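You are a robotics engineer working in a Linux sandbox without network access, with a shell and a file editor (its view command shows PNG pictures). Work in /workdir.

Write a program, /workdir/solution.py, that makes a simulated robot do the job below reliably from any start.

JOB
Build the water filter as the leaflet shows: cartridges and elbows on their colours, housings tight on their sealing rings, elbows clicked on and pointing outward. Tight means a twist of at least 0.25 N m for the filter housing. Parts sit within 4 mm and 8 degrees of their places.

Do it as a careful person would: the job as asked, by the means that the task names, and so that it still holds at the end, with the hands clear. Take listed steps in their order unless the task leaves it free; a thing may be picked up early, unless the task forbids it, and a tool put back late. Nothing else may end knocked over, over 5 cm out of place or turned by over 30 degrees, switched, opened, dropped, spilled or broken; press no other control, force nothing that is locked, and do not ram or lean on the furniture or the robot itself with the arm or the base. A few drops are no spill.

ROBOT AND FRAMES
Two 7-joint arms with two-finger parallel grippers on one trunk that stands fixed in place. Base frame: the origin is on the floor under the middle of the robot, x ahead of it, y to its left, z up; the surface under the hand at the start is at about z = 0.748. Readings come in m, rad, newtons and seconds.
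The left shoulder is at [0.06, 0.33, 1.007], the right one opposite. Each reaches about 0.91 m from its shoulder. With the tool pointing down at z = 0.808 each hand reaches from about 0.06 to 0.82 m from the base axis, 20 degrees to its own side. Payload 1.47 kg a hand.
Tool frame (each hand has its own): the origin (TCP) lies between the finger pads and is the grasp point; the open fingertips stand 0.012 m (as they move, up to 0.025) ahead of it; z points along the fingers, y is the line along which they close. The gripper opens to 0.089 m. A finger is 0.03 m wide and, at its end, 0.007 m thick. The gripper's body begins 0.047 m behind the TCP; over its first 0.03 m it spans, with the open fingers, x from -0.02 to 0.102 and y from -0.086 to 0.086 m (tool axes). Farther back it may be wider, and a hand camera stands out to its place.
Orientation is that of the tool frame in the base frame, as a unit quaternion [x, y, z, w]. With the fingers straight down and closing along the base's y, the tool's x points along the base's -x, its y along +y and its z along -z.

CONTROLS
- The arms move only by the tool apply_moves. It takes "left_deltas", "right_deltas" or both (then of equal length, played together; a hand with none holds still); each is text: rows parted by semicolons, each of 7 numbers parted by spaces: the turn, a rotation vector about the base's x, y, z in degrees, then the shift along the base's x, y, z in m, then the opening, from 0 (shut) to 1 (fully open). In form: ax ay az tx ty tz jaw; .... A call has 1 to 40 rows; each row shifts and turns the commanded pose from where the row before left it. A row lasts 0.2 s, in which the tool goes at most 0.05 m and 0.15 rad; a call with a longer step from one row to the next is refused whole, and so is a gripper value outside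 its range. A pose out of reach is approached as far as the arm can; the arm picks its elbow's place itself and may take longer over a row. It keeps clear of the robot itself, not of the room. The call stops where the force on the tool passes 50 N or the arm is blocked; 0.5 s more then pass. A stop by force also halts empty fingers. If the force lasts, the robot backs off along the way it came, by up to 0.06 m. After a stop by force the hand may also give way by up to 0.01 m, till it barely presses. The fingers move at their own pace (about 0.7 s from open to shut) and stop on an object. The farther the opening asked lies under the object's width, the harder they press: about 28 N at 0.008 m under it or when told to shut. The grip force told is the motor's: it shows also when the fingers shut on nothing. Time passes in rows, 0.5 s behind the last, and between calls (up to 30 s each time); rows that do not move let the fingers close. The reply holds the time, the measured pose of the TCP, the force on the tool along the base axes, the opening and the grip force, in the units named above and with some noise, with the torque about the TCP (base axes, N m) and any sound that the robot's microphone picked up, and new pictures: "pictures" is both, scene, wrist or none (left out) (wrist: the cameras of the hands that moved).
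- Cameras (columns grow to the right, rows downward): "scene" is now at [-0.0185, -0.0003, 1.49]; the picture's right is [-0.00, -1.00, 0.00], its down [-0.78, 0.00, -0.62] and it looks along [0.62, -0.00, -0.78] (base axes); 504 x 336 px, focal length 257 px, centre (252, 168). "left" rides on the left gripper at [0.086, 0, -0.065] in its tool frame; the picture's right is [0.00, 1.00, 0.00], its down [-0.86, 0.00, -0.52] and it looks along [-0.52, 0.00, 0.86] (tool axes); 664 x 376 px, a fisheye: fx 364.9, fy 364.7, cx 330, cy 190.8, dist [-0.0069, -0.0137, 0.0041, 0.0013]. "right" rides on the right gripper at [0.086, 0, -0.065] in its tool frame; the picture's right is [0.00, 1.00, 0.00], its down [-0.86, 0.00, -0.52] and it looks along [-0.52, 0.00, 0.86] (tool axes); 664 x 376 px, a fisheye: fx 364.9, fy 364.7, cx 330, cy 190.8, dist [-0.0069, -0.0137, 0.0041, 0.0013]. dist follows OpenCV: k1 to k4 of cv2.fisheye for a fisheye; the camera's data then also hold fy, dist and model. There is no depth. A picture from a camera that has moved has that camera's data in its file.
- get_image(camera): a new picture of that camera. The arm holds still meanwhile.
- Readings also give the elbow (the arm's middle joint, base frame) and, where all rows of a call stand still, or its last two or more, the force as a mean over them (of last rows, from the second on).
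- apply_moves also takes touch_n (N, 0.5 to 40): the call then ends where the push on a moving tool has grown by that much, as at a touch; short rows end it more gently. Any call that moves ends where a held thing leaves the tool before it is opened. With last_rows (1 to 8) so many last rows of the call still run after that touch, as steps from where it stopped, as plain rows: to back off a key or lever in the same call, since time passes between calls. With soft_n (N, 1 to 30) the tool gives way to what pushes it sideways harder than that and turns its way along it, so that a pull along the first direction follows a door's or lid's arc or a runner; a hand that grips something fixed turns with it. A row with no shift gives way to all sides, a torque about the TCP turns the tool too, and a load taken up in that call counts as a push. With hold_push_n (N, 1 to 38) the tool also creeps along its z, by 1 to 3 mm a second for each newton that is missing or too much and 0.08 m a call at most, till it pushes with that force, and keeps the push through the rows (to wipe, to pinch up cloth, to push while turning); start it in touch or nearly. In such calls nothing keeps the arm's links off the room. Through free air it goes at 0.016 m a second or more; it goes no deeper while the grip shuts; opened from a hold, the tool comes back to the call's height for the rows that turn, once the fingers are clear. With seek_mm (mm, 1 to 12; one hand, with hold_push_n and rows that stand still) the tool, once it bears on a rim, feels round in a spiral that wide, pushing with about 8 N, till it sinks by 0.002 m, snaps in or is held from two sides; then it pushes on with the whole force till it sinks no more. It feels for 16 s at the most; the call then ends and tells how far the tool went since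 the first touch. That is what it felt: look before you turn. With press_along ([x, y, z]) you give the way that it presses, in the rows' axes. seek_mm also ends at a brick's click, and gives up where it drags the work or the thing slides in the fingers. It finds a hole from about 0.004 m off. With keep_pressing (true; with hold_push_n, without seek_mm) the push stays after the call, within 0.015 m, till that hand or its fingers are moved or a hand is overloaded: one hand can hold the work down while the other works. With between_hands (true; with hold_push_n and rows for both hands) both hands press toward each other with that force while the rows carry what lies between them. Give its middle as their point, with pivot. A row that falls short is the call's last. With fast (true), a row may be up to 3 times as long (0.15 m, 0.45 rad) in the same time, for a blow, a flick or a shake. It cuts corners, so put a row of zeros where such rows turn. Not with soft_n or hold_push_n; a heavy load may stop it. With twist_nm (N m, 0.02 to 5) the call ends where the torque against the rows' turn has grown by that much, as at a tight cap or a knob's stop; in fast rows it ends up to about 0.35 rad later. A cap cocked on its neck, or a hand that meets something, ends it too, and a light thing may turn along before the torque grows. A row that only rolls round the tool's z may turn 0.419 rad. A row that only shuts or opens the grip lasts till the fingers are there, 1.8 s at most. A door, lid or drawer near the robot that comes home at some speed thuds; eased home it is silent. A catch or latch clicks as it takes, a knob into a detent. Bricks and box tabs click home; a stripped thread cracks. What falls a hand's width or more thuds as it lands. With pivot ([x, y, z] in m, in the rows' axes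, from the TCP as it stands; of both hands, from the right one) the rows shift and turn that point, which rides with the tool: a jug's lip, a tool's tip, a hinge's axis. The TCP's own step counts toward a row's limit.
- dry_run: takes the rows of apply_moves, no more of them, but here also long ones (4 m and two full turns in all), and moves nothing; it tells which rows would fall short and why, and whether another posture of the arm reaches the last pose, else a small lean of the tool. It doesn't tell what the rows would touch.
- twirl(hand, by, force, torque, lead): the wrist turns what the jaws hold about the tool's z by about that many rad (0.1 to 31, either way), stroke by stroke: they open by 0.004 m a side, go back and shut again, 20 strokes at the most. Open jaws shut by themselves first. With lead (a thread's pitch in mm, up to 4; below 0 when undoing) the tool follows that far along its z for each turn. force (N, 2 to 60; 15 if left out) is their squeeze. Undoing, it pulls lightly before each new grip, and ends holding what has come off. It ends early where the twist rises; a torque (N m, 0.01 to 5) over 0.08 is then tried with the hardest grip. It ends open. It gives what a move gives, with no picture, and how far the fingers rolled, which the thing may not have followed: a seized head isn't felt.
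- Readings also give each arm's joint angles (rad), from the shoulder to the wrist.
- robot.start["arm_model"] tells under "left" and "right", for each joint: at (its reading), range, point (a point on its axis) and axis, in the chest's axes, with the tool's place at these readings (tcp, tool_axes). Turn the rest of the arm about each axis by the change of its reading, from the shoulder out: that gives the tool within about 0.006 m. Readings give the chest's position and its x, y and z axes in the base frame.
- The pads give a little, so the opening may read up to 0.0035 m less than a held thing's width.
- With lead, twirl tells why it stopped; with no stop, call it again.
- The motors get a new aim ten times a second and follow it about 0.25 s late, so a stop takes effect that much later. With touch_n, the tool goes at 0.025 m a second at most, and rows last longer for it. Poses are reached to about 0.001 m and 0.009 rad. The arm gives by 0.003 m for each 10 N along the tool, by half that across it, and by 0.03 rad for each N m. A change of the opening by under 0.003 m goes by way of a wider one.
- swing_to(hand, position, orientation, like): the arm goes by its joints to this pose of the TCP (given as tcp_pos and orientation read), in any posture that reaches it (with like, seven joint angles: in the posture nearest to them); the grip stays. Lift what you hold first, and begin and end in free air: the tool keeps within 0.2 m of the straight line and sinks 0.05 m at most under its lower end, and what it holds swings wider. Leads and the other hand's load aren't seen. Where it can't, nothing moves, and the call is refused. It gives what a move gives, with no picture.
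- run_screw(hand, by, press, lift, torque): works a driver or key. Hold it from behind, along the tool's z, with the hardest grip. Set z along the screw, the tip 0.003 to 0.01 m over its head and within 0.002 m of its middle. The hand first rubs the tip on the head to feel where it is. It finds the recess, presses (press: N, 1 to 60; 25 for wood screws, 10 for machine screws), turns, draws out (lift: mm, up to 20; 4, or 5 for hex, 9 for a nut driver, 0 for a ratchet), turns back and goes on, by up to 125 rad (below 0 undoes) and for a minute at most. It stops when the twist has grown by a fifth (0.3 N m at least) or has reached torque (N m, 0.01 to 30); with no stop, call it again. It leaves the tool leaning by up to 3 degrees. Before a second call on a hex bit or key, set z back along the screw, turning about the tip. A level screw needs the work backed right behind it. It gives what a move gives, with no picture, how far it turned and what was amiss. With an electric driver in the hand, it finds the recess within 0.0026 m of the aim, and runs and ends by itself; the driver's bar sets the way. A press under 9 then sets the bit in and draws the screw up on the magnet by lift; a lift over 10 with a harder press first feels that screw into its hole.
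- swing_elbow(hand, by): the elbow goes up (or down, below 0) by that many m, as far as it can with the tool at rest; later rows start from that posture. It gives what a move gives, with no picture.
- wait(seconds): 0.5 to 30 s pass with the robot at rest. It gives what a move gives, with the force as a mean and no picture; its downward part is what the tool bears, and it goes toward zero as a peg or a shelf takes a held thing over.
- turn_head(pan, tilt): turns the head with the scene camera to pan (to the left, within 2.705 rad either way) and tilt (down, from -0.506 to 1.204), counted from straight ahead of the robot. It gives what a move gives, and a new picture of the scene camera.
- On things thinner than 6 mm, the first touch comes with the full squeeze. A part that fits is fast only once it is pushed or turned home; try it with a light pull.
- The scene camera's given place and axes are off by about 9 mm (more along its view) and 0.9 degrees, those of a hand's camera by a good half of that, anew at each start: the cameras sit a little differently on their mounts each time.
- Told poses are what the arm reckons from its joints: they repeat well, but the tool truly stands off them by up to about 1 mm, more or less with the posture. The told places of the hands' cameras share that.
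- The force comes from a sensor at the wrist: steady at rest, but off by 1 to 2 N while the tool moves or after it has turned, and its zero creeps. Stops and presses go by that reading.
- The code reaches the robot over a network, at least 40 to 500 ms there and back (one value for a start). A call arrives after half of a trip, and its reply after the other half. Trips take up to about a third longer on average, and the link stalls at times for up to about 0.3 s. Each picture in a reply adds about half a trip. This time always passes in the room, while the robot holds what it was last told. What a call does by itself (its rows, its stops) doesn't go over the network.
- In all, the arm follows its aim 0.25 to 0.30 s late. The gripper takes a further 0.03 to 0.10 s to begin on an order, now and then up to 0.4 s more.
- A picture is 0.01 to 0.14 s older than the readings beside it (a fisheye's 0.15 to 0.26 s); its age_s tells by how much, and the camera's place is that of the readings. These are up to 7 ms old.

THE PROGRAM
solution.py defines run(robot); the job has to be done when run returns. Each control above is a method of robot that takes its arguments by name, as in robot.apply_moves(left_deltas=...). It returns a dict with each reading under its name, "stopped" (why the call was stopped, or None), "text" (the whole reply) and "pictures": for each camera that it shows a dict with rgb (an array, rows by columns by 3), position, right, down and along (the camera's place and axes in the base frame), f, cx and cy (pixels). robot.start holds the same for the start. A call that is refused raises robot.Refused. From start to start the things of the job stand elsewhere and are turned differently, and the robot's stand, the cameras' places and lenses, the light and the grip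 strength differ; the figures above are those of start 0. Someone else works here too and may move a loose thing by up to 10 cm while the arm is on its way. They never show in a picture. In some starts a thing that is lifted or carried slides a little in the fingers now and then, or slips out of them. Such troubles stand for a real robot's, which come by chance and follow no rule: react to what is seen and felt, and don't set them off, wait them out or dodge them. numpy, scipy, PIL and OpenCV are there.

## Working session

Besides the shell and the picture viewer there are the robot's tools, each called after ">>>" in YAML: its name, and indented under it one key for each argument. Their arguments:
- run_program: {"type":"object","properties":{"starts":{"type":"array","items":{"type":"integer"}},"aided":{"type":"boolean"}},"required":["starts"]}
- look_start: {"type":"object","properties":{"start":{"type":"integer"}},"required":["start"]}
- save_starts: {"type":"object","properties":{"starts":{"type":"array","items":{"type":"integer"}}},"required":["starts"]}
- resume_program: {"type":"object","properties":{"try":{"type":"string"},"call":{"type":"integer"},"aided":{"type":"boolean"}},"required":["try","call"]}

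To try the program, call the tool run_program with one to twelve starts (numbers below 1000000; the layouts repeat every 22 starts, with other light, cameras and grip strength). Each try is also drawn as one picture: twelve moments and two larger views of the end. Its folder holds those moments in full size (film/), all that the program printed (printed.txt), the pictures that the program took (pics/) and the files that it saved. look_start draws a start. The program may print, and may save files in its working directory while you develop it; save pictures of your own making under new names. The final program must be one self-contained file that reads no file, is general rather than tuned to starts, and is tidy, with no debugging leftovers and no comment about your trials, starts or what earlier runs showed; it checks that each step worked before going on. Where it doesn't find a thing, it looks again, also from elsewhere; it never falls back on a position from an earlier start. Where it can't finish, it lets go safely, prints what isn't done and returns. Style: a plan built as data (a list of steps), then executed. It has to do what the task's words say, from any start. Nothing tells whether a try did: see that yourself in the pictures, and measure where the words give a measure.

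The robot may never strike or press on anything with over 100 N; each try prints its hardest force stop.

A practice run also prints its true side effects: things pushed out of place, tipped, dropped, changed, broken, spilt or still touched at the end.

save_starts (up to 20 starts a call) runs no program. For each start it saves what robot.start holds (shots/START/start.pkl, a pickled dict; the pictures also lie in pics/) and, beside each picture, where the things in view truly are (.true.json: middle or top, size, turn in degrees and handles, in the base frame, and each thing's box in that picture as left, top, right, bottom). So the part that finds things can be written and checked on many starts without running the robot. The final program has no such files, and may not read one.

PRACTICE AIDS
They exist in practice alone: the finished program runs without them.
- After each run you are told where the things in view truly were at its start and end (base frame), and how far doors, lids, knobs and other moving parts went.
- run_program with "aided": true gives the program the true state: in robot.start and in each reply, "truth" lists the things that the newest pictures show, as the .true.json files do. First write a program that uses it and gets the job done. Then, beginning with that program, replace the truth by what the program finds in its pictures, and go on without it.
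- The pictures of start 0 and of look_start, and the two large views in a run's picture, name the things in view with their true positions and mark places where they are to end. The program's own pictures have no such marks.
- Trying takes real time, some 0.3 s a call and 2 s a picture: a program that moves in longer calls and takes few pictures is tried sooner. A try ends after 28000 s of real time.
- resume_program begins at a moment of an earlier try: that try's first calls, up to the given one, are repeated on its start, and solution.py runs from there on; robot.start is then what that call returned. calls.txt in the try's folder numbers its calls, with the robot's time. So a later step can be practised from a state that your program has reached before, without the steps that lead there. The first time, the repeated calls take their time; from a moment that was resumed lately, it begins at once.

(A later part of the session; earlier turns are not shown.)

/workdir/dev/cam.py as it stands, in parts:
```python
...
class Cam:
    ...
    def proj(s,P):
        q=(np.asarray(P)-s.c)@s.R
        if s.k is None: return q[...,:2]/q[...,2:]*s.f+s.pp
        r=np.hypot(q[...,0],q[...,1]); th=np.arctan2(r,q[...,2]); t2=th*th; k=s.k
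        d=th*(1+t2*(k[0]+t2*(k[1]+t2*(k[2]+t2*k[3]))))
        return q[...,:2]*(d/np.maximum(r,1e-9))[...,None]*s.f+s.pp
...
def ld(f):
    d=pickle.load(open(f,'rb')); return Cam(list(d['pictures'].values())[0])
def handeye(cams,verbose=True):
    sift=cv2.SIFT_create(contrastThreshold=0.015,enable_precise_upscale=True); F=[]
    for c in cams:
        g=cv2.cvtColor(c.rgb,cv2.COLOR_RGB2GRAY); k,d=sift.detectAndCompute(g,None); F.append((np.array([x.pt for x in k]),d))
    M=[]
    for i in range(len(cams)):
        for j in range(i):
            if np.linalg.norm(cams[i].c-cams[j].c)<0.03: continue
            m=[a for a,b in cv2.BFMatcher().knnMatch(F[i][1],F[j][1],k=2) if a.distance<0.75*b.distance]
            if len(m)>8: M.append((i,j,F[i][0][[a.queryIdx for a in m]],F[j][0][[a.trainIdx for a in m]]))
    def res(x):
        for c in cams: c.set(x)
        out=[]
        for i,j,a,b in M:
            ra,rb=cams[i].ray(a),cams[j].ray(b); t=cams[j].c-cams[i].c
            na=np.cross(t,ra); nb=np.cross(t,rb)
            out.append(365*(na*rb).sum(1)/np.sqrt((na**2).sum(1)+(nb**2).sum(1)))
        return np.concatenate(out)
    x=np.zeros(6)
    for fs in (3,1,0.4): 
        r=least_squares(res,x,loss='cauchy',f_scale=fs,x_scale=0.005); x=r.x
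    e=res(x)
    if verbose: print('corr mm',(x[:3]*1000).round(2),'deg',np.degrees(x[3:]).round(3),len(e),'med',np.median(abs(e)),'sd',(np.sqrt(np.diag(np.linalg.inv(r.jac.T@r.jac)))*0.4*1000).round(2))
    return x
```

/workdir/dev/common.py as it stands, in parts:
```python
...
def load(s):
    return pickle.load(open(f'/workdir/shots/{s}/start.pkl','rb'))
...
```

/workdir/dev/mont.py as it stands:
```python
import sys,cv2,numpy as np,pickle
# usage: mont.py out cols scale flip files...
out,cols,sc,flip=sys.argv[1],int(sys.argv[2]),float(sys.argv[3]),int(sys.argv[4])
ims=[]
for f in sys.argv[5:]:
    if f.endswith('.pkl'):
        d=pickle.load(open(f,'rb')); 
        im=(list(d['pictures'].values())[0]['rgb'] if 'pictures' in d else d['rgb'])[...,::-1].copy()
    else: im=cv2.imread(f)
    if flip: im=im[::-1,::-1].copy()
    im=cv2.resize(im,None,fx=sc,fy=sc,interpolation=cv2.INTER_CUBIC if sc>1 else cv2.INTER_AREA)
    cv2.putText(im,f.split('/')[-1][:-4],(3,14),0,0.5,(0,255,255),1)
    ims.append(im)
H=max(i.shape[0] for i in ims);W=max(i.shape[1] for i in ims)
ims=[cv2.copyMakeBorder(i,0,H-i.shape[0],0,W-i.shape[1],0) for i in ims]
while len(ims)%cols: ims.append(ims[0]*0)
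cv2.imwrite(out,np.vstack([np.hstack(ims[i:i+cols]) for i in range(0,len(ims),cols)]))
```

```bash
cd /workdir/runs; ls; cut -c1-220 $(ls -d 0*_start0 | tail -1)/printed.txt
```

```text
002_start1
004_start0
005_start0
right t 2.3 go [ 0.3  -0.45  1.05] err [-0.3 -1.1  0.1] [ 0.23 -0.23  0.  ] F [0.2, -0.1, -0.2] M [0.01, 0.03, 0.0] w 0.0887 0.1 None []
left t 3.5 go [0.5 0.1 1. ] err [ 0.9 -0.7  1. ] [0.11 0.   0.  ] F [0.0, 0.0, 0.4] M [-0.03, -0.01, 0.01] w 0.0887 0.1 None []
left t 5.0 go [0.5961 0.04   0.9688] err [-1.   1.2 -1.3] [-0.23 -0.04 -0.01] F [0.1, -0.3, 0.0] M [0.02, 0.0, 0.01] w 0.0887 0.0 None []
left t 8.1 go [0.6137 0.1071 0.9396] err [-0.5 -2.   1.1] [ 0.19  0.06 -0.12] F [0.4, -0.5, 0.1] M [0.06, 0.05, 0.02] w 0.0887 0.1 None []
left t 10.2 go [0.67   0.1086 0.9391] err [-48.5  -1.    0.1] [-4.   -1.46 34.34] F [0.4, -0.8, -0.5] M [0.08, 0.04, 0.03] w 0.0887 0.0 None []
left t 11.3 go [0.671  0.0695 0.9746] err [-49.2  38.4 -35.5] [-15.73   3.4   93.8 ] F [-0.1, -0.5, 0.1] M [0.06, -0.01, 0.03] w 0.0887 0.1 None []
left t 13.6 go [0.567  0.0845 0.9917] err [ 0.4  0.3 -0.6] [0.29 0.14 0.12] F [-0.1, -0.3, -0.2] M [0.03, -0.02, 0.02] w 0.0887 0.0 None []
left t 17.6 go [ 0.5877 -0.0123  0.9688] err [-0.   0.4  0.9] [ 0.02  0.05 -0.03] F [-0.4, 0.0, 0.2] M [-0.03, -0.05, -0.01] w 0.0887 0.0 None []
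left t 19.7 go [0.6507 0.16   0.8814] err [-0.1 -1.2  0.6] [-0.2  -0.1  -0.36] F [-0.5, -0.4, 0.2] M [0.04, -0.06, 0.02] w 0.0887 0.0 None []
left t 21.5 go [0.6162 0.16   0.8671] err [-0.3  0.3 -0.2] [-0.12 -0.13  0.32] F [-0.1, -0.1, 0.0] M [0.01, -0.01, 0.02] w 0.0887 0.1 None []
left t 23.0 go [0.5933 0.0679 0.8801] err [ 0.  -0.3  0.1] [ 0.26 -0.15  0.38] F [0.1, -0.5, 0.1] M [0.04, 0.02, 0.07] w 0.0887 0.1 None []
left t 25.1 go [0.45 0.1  1.  ] err [-0.5  0.2  0.2] [-0.57 -0.11 -0.23] F [-0.1, 0.1, -0.2] M [-0.02, 0.0, 0.0] w 0.0887 0.1 None []
left t 26.6 go [0.4812 0.206  0.8919] err [ 0.3  1.  -0.3] [ 0.    0.23 -0.11] F [0.0, 0.6, -0.2] M [-0.09, 0.01, 0.0] w 0.0887 0.0 None []
left t 29.1 go [0.4459 0.233  0.8887] err [ 0.5 -0.3 -0.1] [0.11 0.03 0.34] F [0.2, -0.4, 0.0] M [0.05, 0.02, 0.04] w 0.0887 0.1 None []
left t 31.0 go [0.4278 0.1535 0.9015] err [0.6 0.1 0.8] [-0.27 -0.16  0.2 ] F [0.2, -0.3, -0.1] M [0.04, 0.01, 0.01] w 0.0887 0.0 None []
left t 33.8 go [0.3718 0.12   0.8632] err [-0.8  0.2  0.5] [-0.21 -0.13 -0.53] F [-0.4, -0.1, 0.1] M [0.01, -0.03, 0.01] w 0.0887 0.1 None []
left t 36.5 go [0.4136 0.0743 0.8738] err [-0.8  0.1 -0.7] [0.   0.42 0.28] F [-0.2, -0.2, -0.1] M [0.01, -0.02, -0.01] w 0.0887 0.0 None []
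left t 39.1 go [0.45 0.1  1.  ] err [-0.2  0.5  0.6] [-0.23  0.   -0.11] F [0.2, 0.2, 0.0] M [-0.05, 0.03, 0.01] w 0.0887 0.0 None []
left t 42.3 go [0.6 0.3 1.2] err [ 1.1 -1.3  0.2] [0.12 0.2  0.23] F [0.1, -0.3, -0.4] M [0.0, -0.05, 0.06] w 0.0887 0.1 None []
left t 44.0 go [0.6011 0.2987 1.2002] err [0.3 1.5 0. ] [0. 0. 0.] F [-0.7, -0.2, 0.1] M [0.0, -0.03, 0.03] w 0.0887 0.0 None []
left t 45.3 go [0.6014 0.3002 1.2002] err [0. 0. 0.] [0. 0. 0.] F [-0.1, -0.3, 0.2] M [0.01, 0.02, 0.05] w 0.0707 0.0 None []
left t 46.7 go [0.6014 0.3002 1.2002] err [0. 0. 0.] [0. 0. 0.] F [0.1, -0.1, 0.0] M [-0.01, 0.0, 0.03] w 0.0589 0.1 None []
left t 48.0 go [0.6014 0.3002 1.2002] err [0. 0. 0.] [0. 0. 0.] F [-0.3, -0.3, 0.4] M [0.0, 0.04, 0.05] w 0.036 0.1 None []
left t 49.3 go [0.6014 0.3002 1.2002] err [0. 0. 0.] [0. 0. 0.] F [-0.3, 0.1, 0.3] M [-0.01, 0.02, -0.01] w 0.02 0.0 None []
left t 50.6 go [0.6014 0.3002 1.2002] err [0. 0. 0.] [0. 0. 0.] F [-0.3, -0.3, 0.0] M [0.01, -0.03, 0.05] w 0.0 22.6 None []
left t 53.5 go [0.3  0.45 1.05] err [-1.7 -0.1  0.3] [ 0.11 -0.57 -0.11] F [0.0, 0.0, -0.2] M [-0.02, 0.0, 0.01] w 0.0887 0.0 None []
right t 57.1 go [ 0.5 -0.1  1. ] err [-0.1 -0.7 -0.4] [0.   0.   0.11] F [-0.2, 0.3, -0.3] M [-0.03, -0.02, 0.0] w 0.0887 0.0 None []
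right t 58.8 go [0.5961 0.04   0.9688] err [ 0.3 -1.2 -0.2] [0.11 0.07 0.  ] F [0.0, 0.0, 0.0] M [0.0, -0.02, 0.0] w 0.0887 0.0 None []
right t 62.0 go [ 0.6137 -0.0271  0.9396] err [-0.8  3.1 -0.7] [ 0.08 -0.17 -0.14] F [1.0, 0.0, 0.1] M [-0.03, 0.14, 0.0] w 0.0887 0.1 None []
right t 64.1 go [ 0.67   -0.0286  0.9391] err [-45.2   3.4   0.5] [  3.84  -1.26 -31.76] F [0.6, 0.2, 0.3] M [-0.06, 0.1, -0.02] w 0.0887 0.1 None []
right t 66.0 go [0.671  0.0106 0.9746] err [-45.4 -37.2 -35. ] [ 15.45   3.28 -90.67] F [0.7, -0.1, 0.3] M [-0.01, 0.12, 0.0] w 0.0887 0.1 None []
right t 68.3 go [ 0.567  -0.0045  0.9917] err [ 0.5  0.1 -0.8] [ 0.18  0.19 -0.12] F [0.4, 0.1, 0.4] M [-0.05, 0.07, -0.02] w 0.0887 0.0 None []
right t 72.3 go [0.5877 0.0923 0.9688] err [-0.6  0.8  0.7] [ 0.13  0.11 -0.07] F [-0.6, 0.0, -0.3] M [0.03, -0.1, 0.02] w 0.0887 0.0 None []
right t 75.2 go [ 0.6507 -0.08    0.8814] err [-0.8  1.7  0.5] [-0.13  0.02  0.22] F [-0.1, 0.3, -0.3] M [-0.03, -0.03, 0.0] w 0.0887 0.0 None []
right t 77.7 go [ 0.6162 -0.08    0.8671] err [ 1.3 -1.9  0.1] [ 0.04  0.12 -0.11] F [0.6, 0.2, 0.2] M [-0.01, 0.08, -0.03] w 0.0887 0.2 None []
right t 79.5 go [0.5933 0.0121 0.8801] err [-1.   0.2 -0.2] [ 0.08 -0.02  0.01] F [0.3, 0.3, -0.3] M [-0.01, 0.0, -0.02] w 0.0887 0.1 None []
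right t 81.5 go [ 0.45 -0.1   1.  ] err [ 0.  -0.2 -0.3] [ 0.   -0.34  0.34] F [-0.5, -0.2, -0.1] M [0.03, -0.07, 0.0] w 0.0887 0.0 None []
right t 84.2 go [ 0.5489 -0.289   0.919 ] err [0.2 0.9 0.2] [-0.23  0.11 -0.11] F [-0.2, -0.1, -0.1] M [0.03, -0.03, -0.01] w 0.0887 0.0 None []
right t 86.7 go [ 0.5263 -0.3405  0.9083] err [ 6.9 15.8  3.4] [ -4.89   8.64 -17.51] F [0.4, -0.2, 0.2] M [0.01, 0.07, 0.0] w 0.0887 0.1 None []
right t 89.4 go [ 0.4556 -0.3255  0.8975] err [ 1.1 -1.9 -0.8] [-0.   -0.42  0.05] F [0.5, 0.3, -0.1] M [-0.02, 0.04, -0.04] w 0.0887 0.1 None []
right t 95.4 go [ 0.405  -0.1452  0.889 ] err [-0.5  0.8  0.3] [-0.16  0.   -0.32] F [0.9, 0.1, 0.4] M [-0.05, 0.14, -0.04] w 0.0887 0.0 None []
right t 98.7 go [ 0.45 -0.1   1.  ] err [ 0.2 -0.7 -0.7] [-0.23 -0.23  0.  ] F [0.1, 0.1, -0.5] M [-0.02, 0.01, -0.01] w 0.0887 0.1 None []
right t 102.0 go [ 0.6 -0.3  1.2] err [-0.9  1.5  0.5] [-0.13  0.36  0.19] F [1.0, 0.4, 0.2] M [0.0, 0.07, -0.07] w 0.0887 0.0 None []
right t 103.7 go [ 0.5991 -0.2985  1.2005] err [0.  0.2 0. ] [0.03 0.   0.16] F [0.7, 0.6, 0.3] M [-0.02, 0.07, -0.09] w 0.0887 0.0 None []
right t 105.0 go [ 0.5991 -0.2983  1.2005] err [ 0.  -0.2 -0.1] [-0.03 -0.   -0.16] F [0.7, 0.3, 0.4] M [0.0, 0.08, -0.05] w 0.0707 0.1 None []
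right t 106.3 go [ 0.5991 -0.2985  1.2004] err [0. 0. 0.] [0. 0. 0.] F [0.6, 0.5, 0.4] M [-0.02, 0.08, -0.08] w 0.0589 0.1 None []
right t 107.8 go [ 0.5991 -0.2985  1.2004] err [0. 0. 0.] [0. 0. 0.] F [0.8, 0.7, 0.3] M [-0.03, 0.07, -0.11] w 0.036 0.1 None []
right t 109.1 go [ 0.5991 -0.2985  1.2004] err [0. 0. 0.] [0. 0. 0.] F [0.6, 0.6, 0.2] M [-0.02, 0.04, -0.1] w 0.02 0.1 None []
right t 110.4 go [ 0.5991 -0.2985  1.2004] err [0. 0. 0.] [0. 0. 0.] F [0.6, 0.7, -0.1] M [-0.03, 0.01, -0.11] w 0.0 22.7 None []
right t 113.3 go [ 0.3  -0.45  1.05] err [-0.3 -0.7  0.8] [ 0.34 -0.57  0.23] F [-0.1, -0.1, 0.4] M [0.01, -0.02, -0.01] w 0.0887 0.1 None []
real 178.7715609073639
left t 115.5 go [0.35 0.25 0.9 ] err [-0.4 -0.3 -0.3] [-0.11  0.    0.23] F [0.0, 0.0, 0.2] M [-0.01, -0.01, 0.01] w 0.0 19.7 None []
left t 116.5 go [0.35 0.25 0.92] err [ 0.  -0.2  0.3] [-0.23 -0.11  0.23] F [0.4, -0.1, 0.1] M [0.01, 0.06, 0.0] w 0.0 19.2 None []
left t 118.0 go [0.35 0.25 0.79] err [ 0.3  0.5 -0.3] [ 0.11  0.34 -0.23] F [0.2, -0.5, -0.1] M [0.05, 0.03, 0.01] w 0.0 19.7 None []
left t 120.8 go [0.35 0.25 0.76] err [ 0.4  0.4 12.3] [ 0.    0.11 -0.23] F [0.0, 0.0, 0.4] M [0.01, 0.03, 0.01] w 0.0 19.7 stopped in row 11 (left hand): the force on the tool changed by as much as was asked; the comman
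['t: 120.8', 'left_tcp_pos: [0.3504, 0.2504, 0.7723]'] [0.3504, 0.2504, 0.7723]
left t 122.3 go [0.35 0.25 0.92] err [-0.1  0.1  0.2] [-0.23 -0.46  0.34] F [-0.1, -0.2, -0.1] M [0.03, -0.01, 0.0] w 0.0 19.5 None []
left t 124.4 go [0.6  0.29 0.92] err [-0.2 -0.1  0.1] [ 0.46  0.69 -0.34] F [0.1, -0.5, 0.0] M [0.06, 0.02, 0.01] w 0.0 18.9 None []
left t 125.9 go [0.6  0.29 0.8 ] err [ 0.  -0.4  0.3] [ 0.   -0.11  0.11] F [-0.2, -0.2, -0.3] M [0.02, -0.02, 0.0] w 0.0 19.2 None []
left t 128.6 go [0.6  0.29 0.77] err [ 0.3  0.  14. ] [ 0.   -0.11  0.23] F [0.3, -0.3, 0.7] M [0.04, 0.01, 0.0] w 0.0 21.4 stopped in row 10 (left hand): the force on the tool changed by as much as was asked; the comman
['t: 128.6', 'left_tcp_pos: [0.6003, 0.29, 0.784]'] [0.6003, 0.29, 0.784]
left t 130.1 go [0.6  0.29 0.92] err [-0.3 -0.2 -0.3] [ 0.   -0.11  0.23] F [0.1, -0.5, 0.0] M [0.07, 0.02, -0.01] w 0.0 19.4 None []
left t 132.6 go [0.635 0.13  0.92 ] err [0.5 1.3 0.7] [-0.11 -0.11 -0.23] F [0.0, 0.0, 0.0] M [0.01, 0.02, 0.0] w 0.0 18.6 None []
left t 134.7 go [0.635 0.13  0.84 ] err [-0.3 -1.6 -0.2] [ 0.   -0.11 -0.23] F [0.0, -0.1, 0.2] M [0.01, 0.01, 0.0] w 0.0 19.7 None []
left t 137.8 go [0.635 0.13  0.81 ] err [ 0.2 -0.7 10.2] [0.   0.46 0.34] F [0.2, 0.2, 0.2] M [-0.01, 0.01, 0.0] w 0.0 21.5 stopped in row 12 (left hand): the force on the tool changed by as much as was asked; the comman
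['t: 137.8', 'left_tcp_pos: [0.6352, 0.1293, 0.8202]'] [0.6352, 0.1293, 0.8202]
left t 139.1 go [0.635 0.13  0.92 ] err [ 0.3  0.1 -0.2] [-0.11 -0.11 -0.23] F [0.5, 0.2, 0.0] M [-0.01, 0.05, -0.01] w 0.0 19.7 None []
left t 141.2 go [0.65 0.24 0.92] err [-0.9 -1.1  0.5] [ 0.   -0.11 -0.23] F [-0.1, 0.1, -0.1] M [0.0, -0.03, -0.01] w 0.0 20.0 None []
left t 143.2 go [0.65  0.24  0.805] err [ 0.5  1.4 -0.3] [ 0.   -0.11  0.34] F [0.2, 0.2, -0.1] M [-0.03, 0.02, -0.01] w 0.0 19.1 None []
left t 146.7 go [0.65  0.2   0.805] err [2.1 5.9 0.2] [0.34 0.11 0.46] F [-1.1, 9.4, 1.6] M [0.13, -0.01, -0.04] w 0.0 18.6 None []
t: 146.7
left_tcp_pos: [0.6521, 0.2059, 0.8052]
left_orientation: [-0.004, 1.0, 0.003, -0.001]
left_contact_force: [-1.1, 9.4, 1.6]
left_moment: [0.13, -0.01, -0.04]
left_width: 0.0
left_grasp_force: 18.6
left_joint angles: [-0.672, 1.487, 1.606, 1.529, -1.491, 1.613, -2.272]
left_elbow: [0.3211, 0.4709, 1.0329]
right_tcp_pos: [0.2999, -0.4503, 1.0506]
right_orientation: [-0.002, 1.0, 0.002, 0.004]
right_contact_force: [0.2, 0.3, 0.1]
right_moment: [-0.03, 0.02, -0.01]
right_width: 0.0887
right_grasp_force: 0.1
right_joint angles: [-1.005, -0.23, 0.433, 2.019, -3.035, -1.33, -0.613]
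right_elbow: [0.068, -0.3011, 1.303]
left joints allow a turn about the tool's z of: [0.698, -6.283]
chest position: [0.0001, 0.0002, 1.0069]
chest axes: [[1.0, 0.0, 0.0001], [0.0, 1.0, -0.0002], [-0.0001, 0.0002, 1.0]]
head pan, tilt: [-0.003, 0.901]
left t 148.4 go [0.65  0.24  0.805] err [-2.1 -7.7 -0.1] [-0.23  0.11 -0.46] F [-0.4, 0.1, -0.3] M [0.0, -0.06, 0.0] w 0.0 19.0 None []
left t 151.1 go [0.55 0.24 0.98] err [ 0.9  1.  -0.1] [-0.34 -0.23  0.  ] F [-0.1, -0.1, -0.1] M [0.02, -0.02, 0.0] w 0.0 19.0 None []
real 223.48141884803772
```

```bash
cd /workdir/dev; python3 - <<'E'
import re
s=open('cam.py').read()
s=s.replace("if a.distance<0.75*b.distance]","if a.distance<0.7*b.distance and np.linalg.norm(F[i][0][a.queryIdx]-F[j][0][a.trainIdx])>4]")
s=s.replace("""    x=np.zeros(6)
    for fs""","""    x=np.zeros(6)
    e=res(x); k=0
    for n,(i,j,a,b) in enumerate(M):
        ok=abs(e[k:k+len(a)])<15; k+=len(a); M[n]=(i,j,a[ok],b[ok])
    for fs""").replace("r=least_squares(res,x,","r=least_squares(lambda x:np.r_[res(x),x*30],x,")
open('cam.py','w').write(s)
E
python3 -c "
from cam import *
import glob
R='../runs/004_start0/'
names='leaf0 leaf1 leaf2 leaf3 leaf4 base0 base1 base2 base3 base4 ring elb'.split()
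c4=[ld(R+n+'.pkl') for n in names]
handeye(c4)
cl=[ld(f) for f in sorted(glob.glob('../runs/005_start0/v*l.pkl'))]
cr=[ld(f) for f in sorted(glob.glob('../runs/005_start0/v*r.pkl'))]
handeye(cl)
np.save('c0l.npy',handeye(cl+c4))
np.save('c0r.npy',handeye(cr))
"
cd ..; R=runs/005_start0; python3 dev/mont.py dev/a.png 3 0.9 1 $R/v*l.pkl; python3 dev/mont.py dev/b.png 3 0.9 1 $R/v2[0-9]r.pkl $R/f*l.pkl $R/f100r.pkl $R/f000r.pkl
```

```text
corr mm [88.85  1.35 -2.98] deg [ 0.186  0.047 -0.183] 2134 med 0.4712203729545038 sd [7.44 0.44 0.15 0.27 0.37 0.14]
corr mm [-4.27 -1.36 -2.16] deg [ 0.073  0.238 -0.167] 2996 med 0.6119096384875043 sd [0.09 0.18 0.16 0.31 0.27 0.25]
corr mm [-3.68  0.12 -2.6 ] deg [ 0.126  0.163 -0.183] 9804 med 0.5809457843431707 sd [0.06 0.07 0.06 0.15 0.13 0.09]
corr mm [ 1.48  6.32 -1.79] deg [-0.071 -0.188 -0.232] 2478 med 0.5276798751196099 sd [0.1  0.18 0.15 0.35 0.31 0.22]
```

View /workdir/dev/a.png

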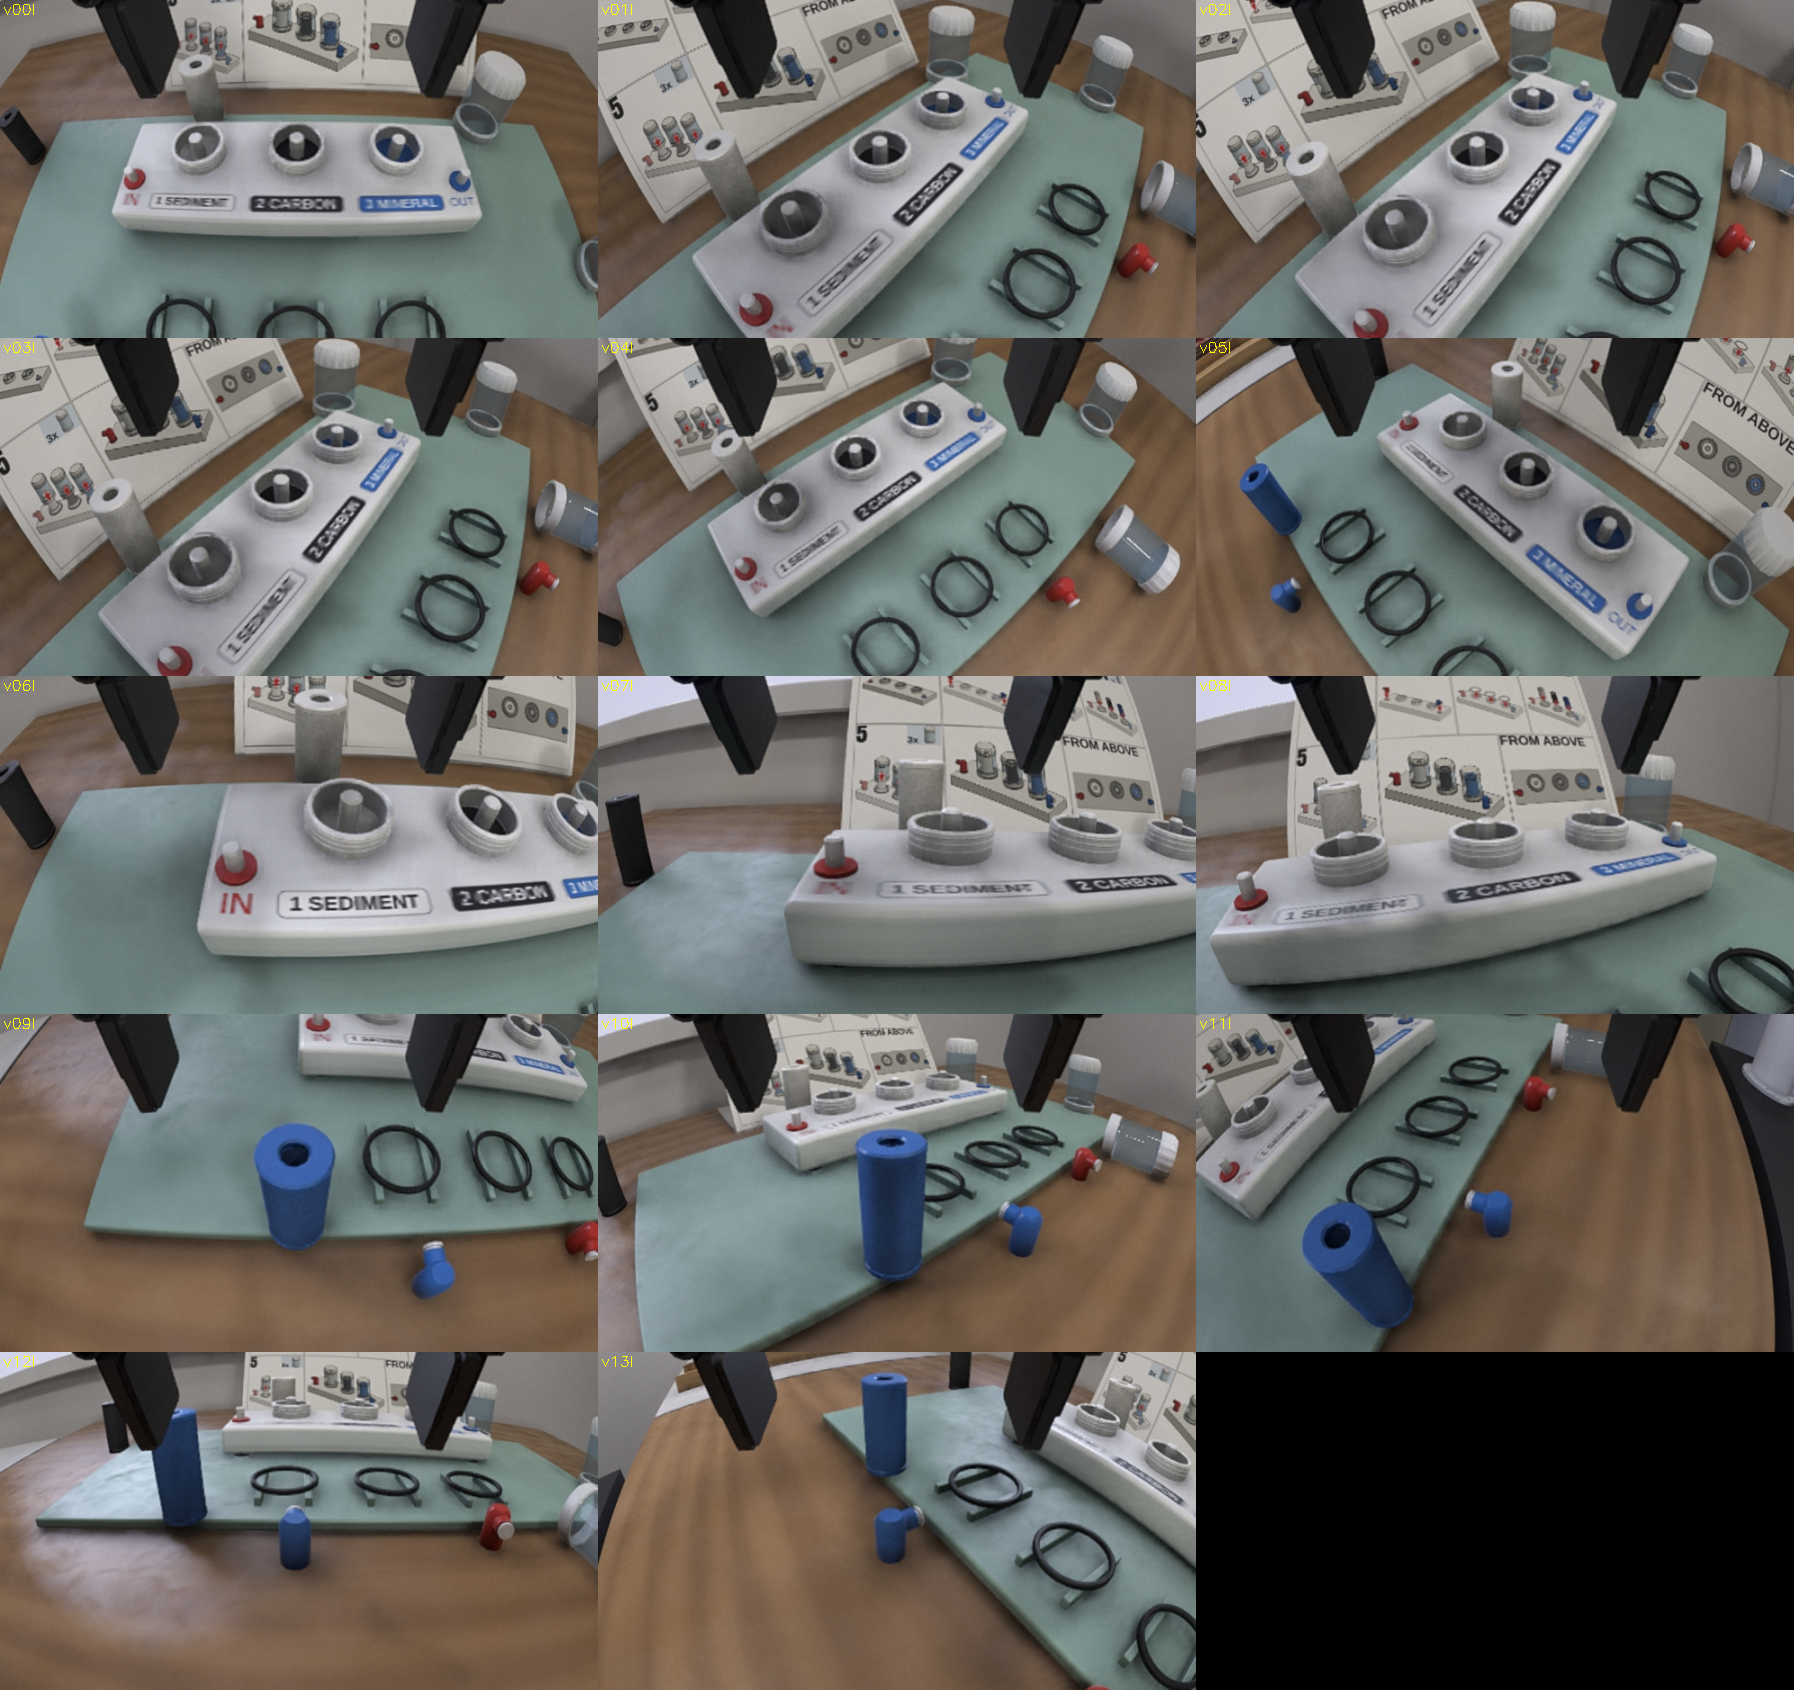

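View /workdir/dev/b.png

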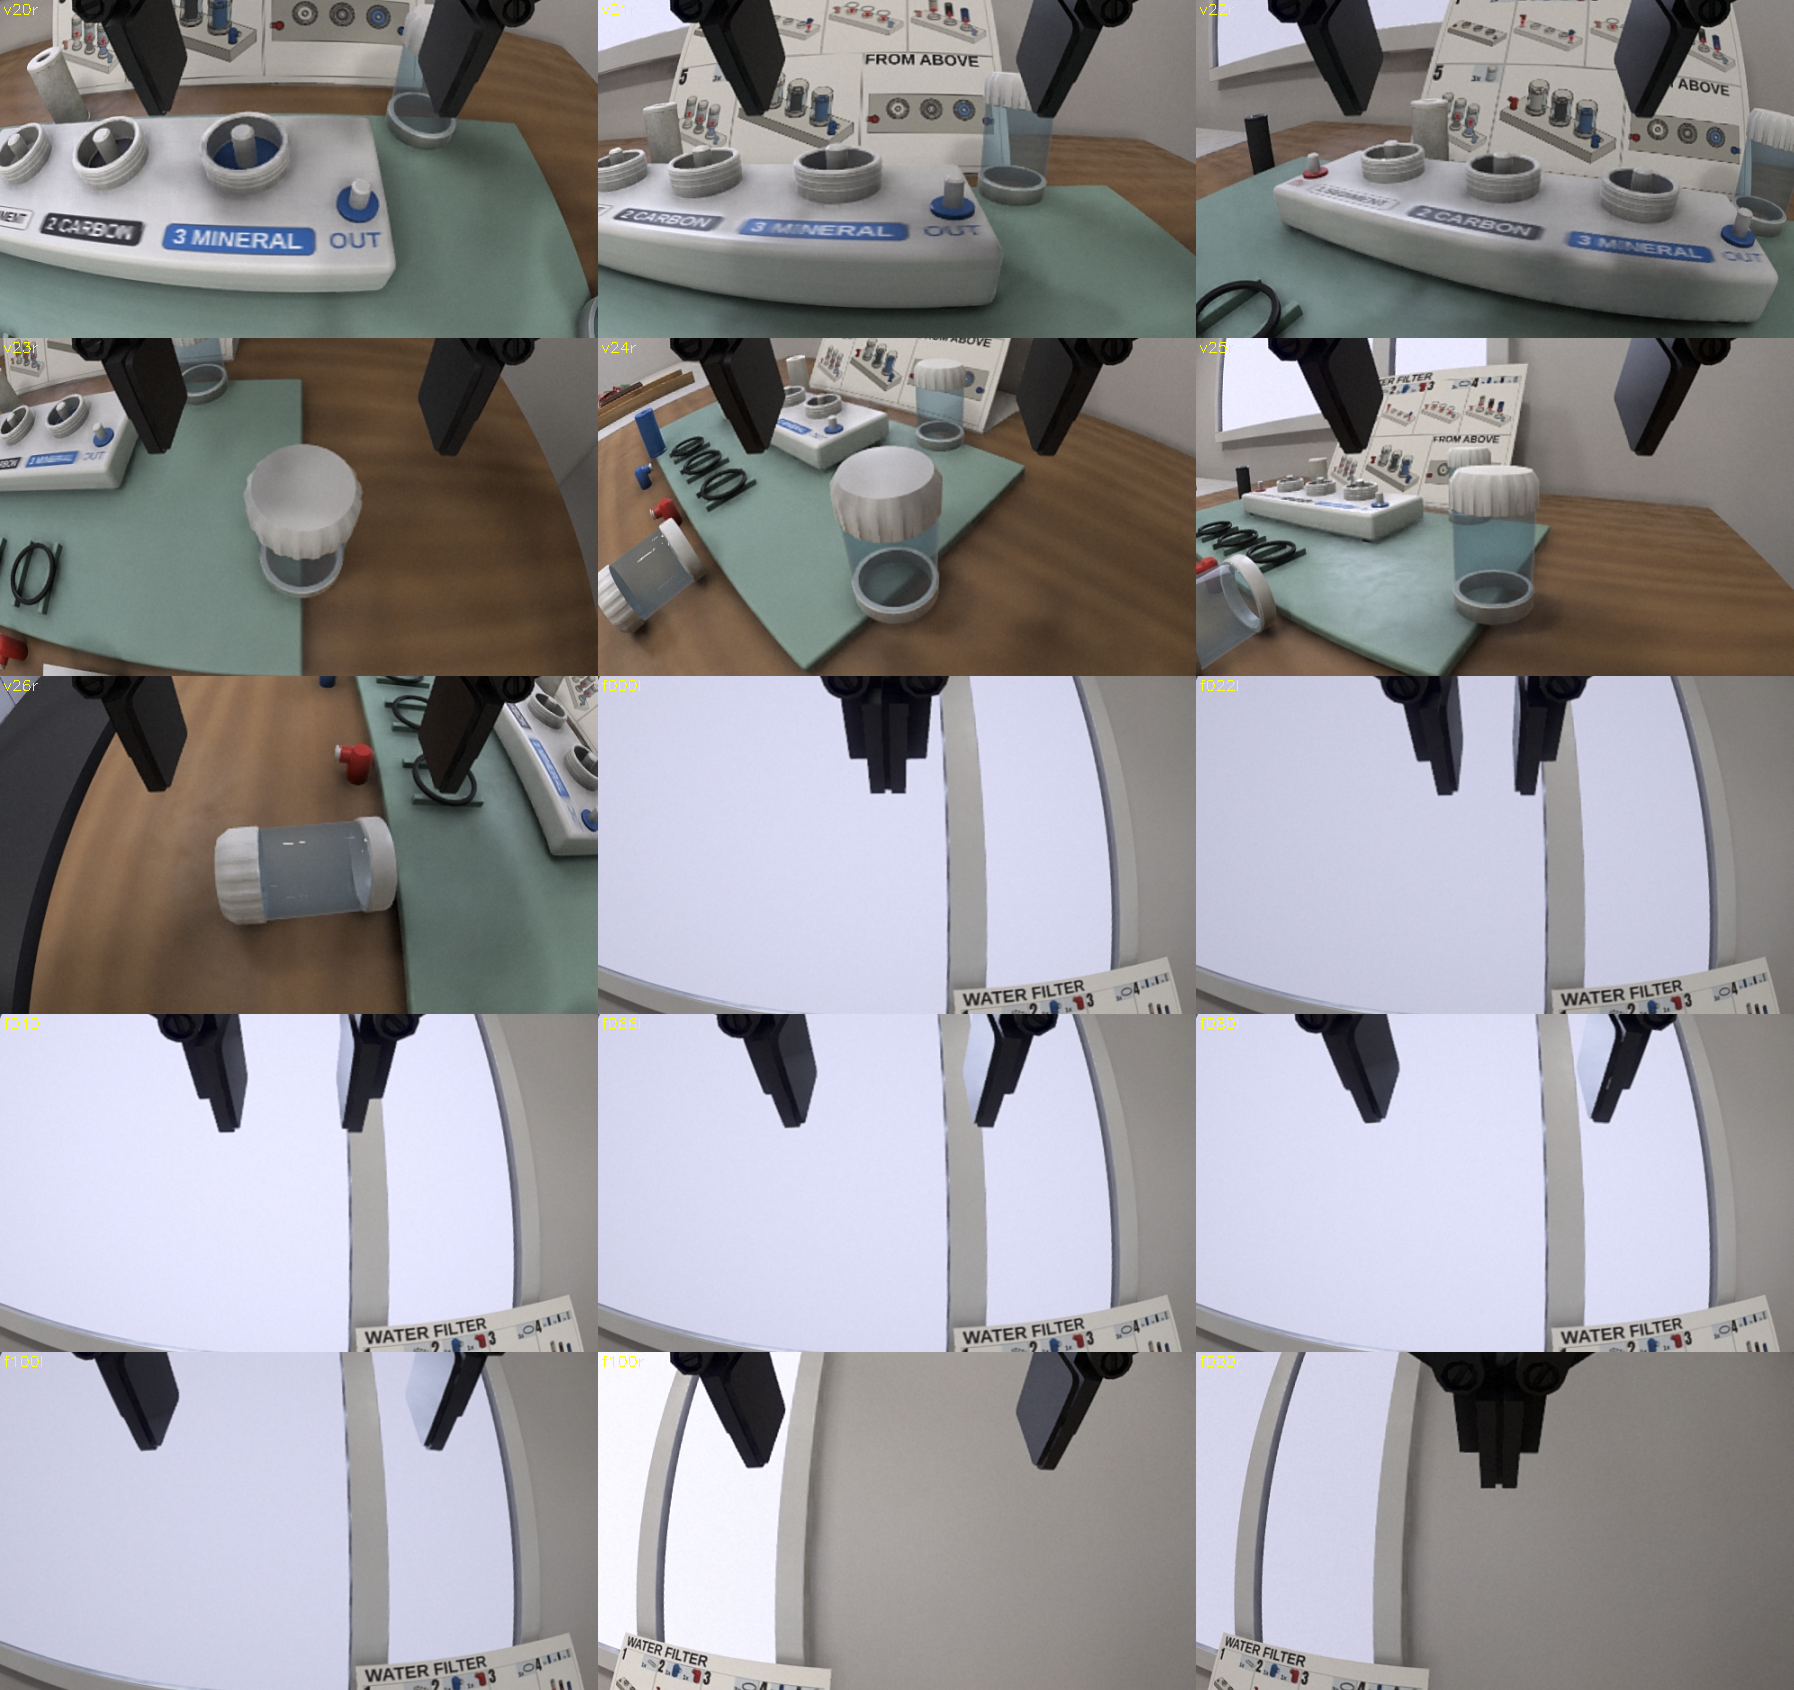

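```bash
cd /workdir/dev; cat > meas.py <<'E'
from cam import *
import glob
CL,CR=np.load('c0l.npy'),np.load('c0r.npy')
def V(n):
    f=glob.glob(f'../runs/00[45]_start0/{n}.pkl')[0]; d=pickle.load(open(f,'rb')); k=list(d['pictures'])[0]
    return Cam(d['pictures'][k],CL if k=='left' else CR)
def plane(c,o,u,v,ur,vr,s=0.0002,grid=0.01):
    A,B=np.meshgrid(np.arange(ur[0],ur[1],s),np.arange(vr[1],vr[0],-s))
    P=np.array(o)+A[...,None]*np.array(u)+B[...,None]*np.array(v)
    uv=c.proj(P).astype(np.float32); im=cv2.remap(c.rgb,uv[...,0],uv[...,1],cv2.INTER_CUBIC)[...,::-1].copy()
    im=np.clip(255*(im/255.)**0.7*1.1,0,255).astype(np.uint8)
    for a in np.arange(np.ceil(ur[0]/grid),ur[1]/grid):
        for b in np.arange(np.ceil(vr[0]/grid),vr[1]/grid):
            cv2.circle(im,(int(round((a*grid-ur[0])/s)),int(round((vr[1]-b*grid)/s))),1,(0,0,255) if a==0 or b==0 else (0,255,255),-1)
    return im
def side(c,o,ur,vr,s):
    d=np.array(o)-c.c; u=np.cross(d,[0,0,1]); u/=np.linalg.norm(u)
    return plane(c,o,u,[0,0,1],ur,vr,s)
if __name__=='__main__':
    cv2.imwrite('a.png',np.vstack([plane(V(n),[0.67,0.04,0.796],[0,-1,0],[1,0,0],(-0.18,0.18),(-0.06,0.06)) for n in ('base0','base1','v20r')]))
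    cv2.imwrite('b.png',np.hstack([side(V('v07l'),[0.685,0.13,0.796],(-0.04,0.04),(-0.02,0.11),0.00015),side(V('v10l'),[0.478,0.206,0.76],(-0.03,0.03),(-0.02,0.11),0.00015),side(V('v25r'),[0.556,-0.289,0.76],(-0.04,0.04),(-0.02,0.11),0.00015),plane(V('v13l'),[0.436,0.12,0.748],[1,0,0],[0,0,1],(-0.02,0.03),(-0.02,0.11),0.00015)]))
E
python3 meas.py
```

```text
(no output)
```

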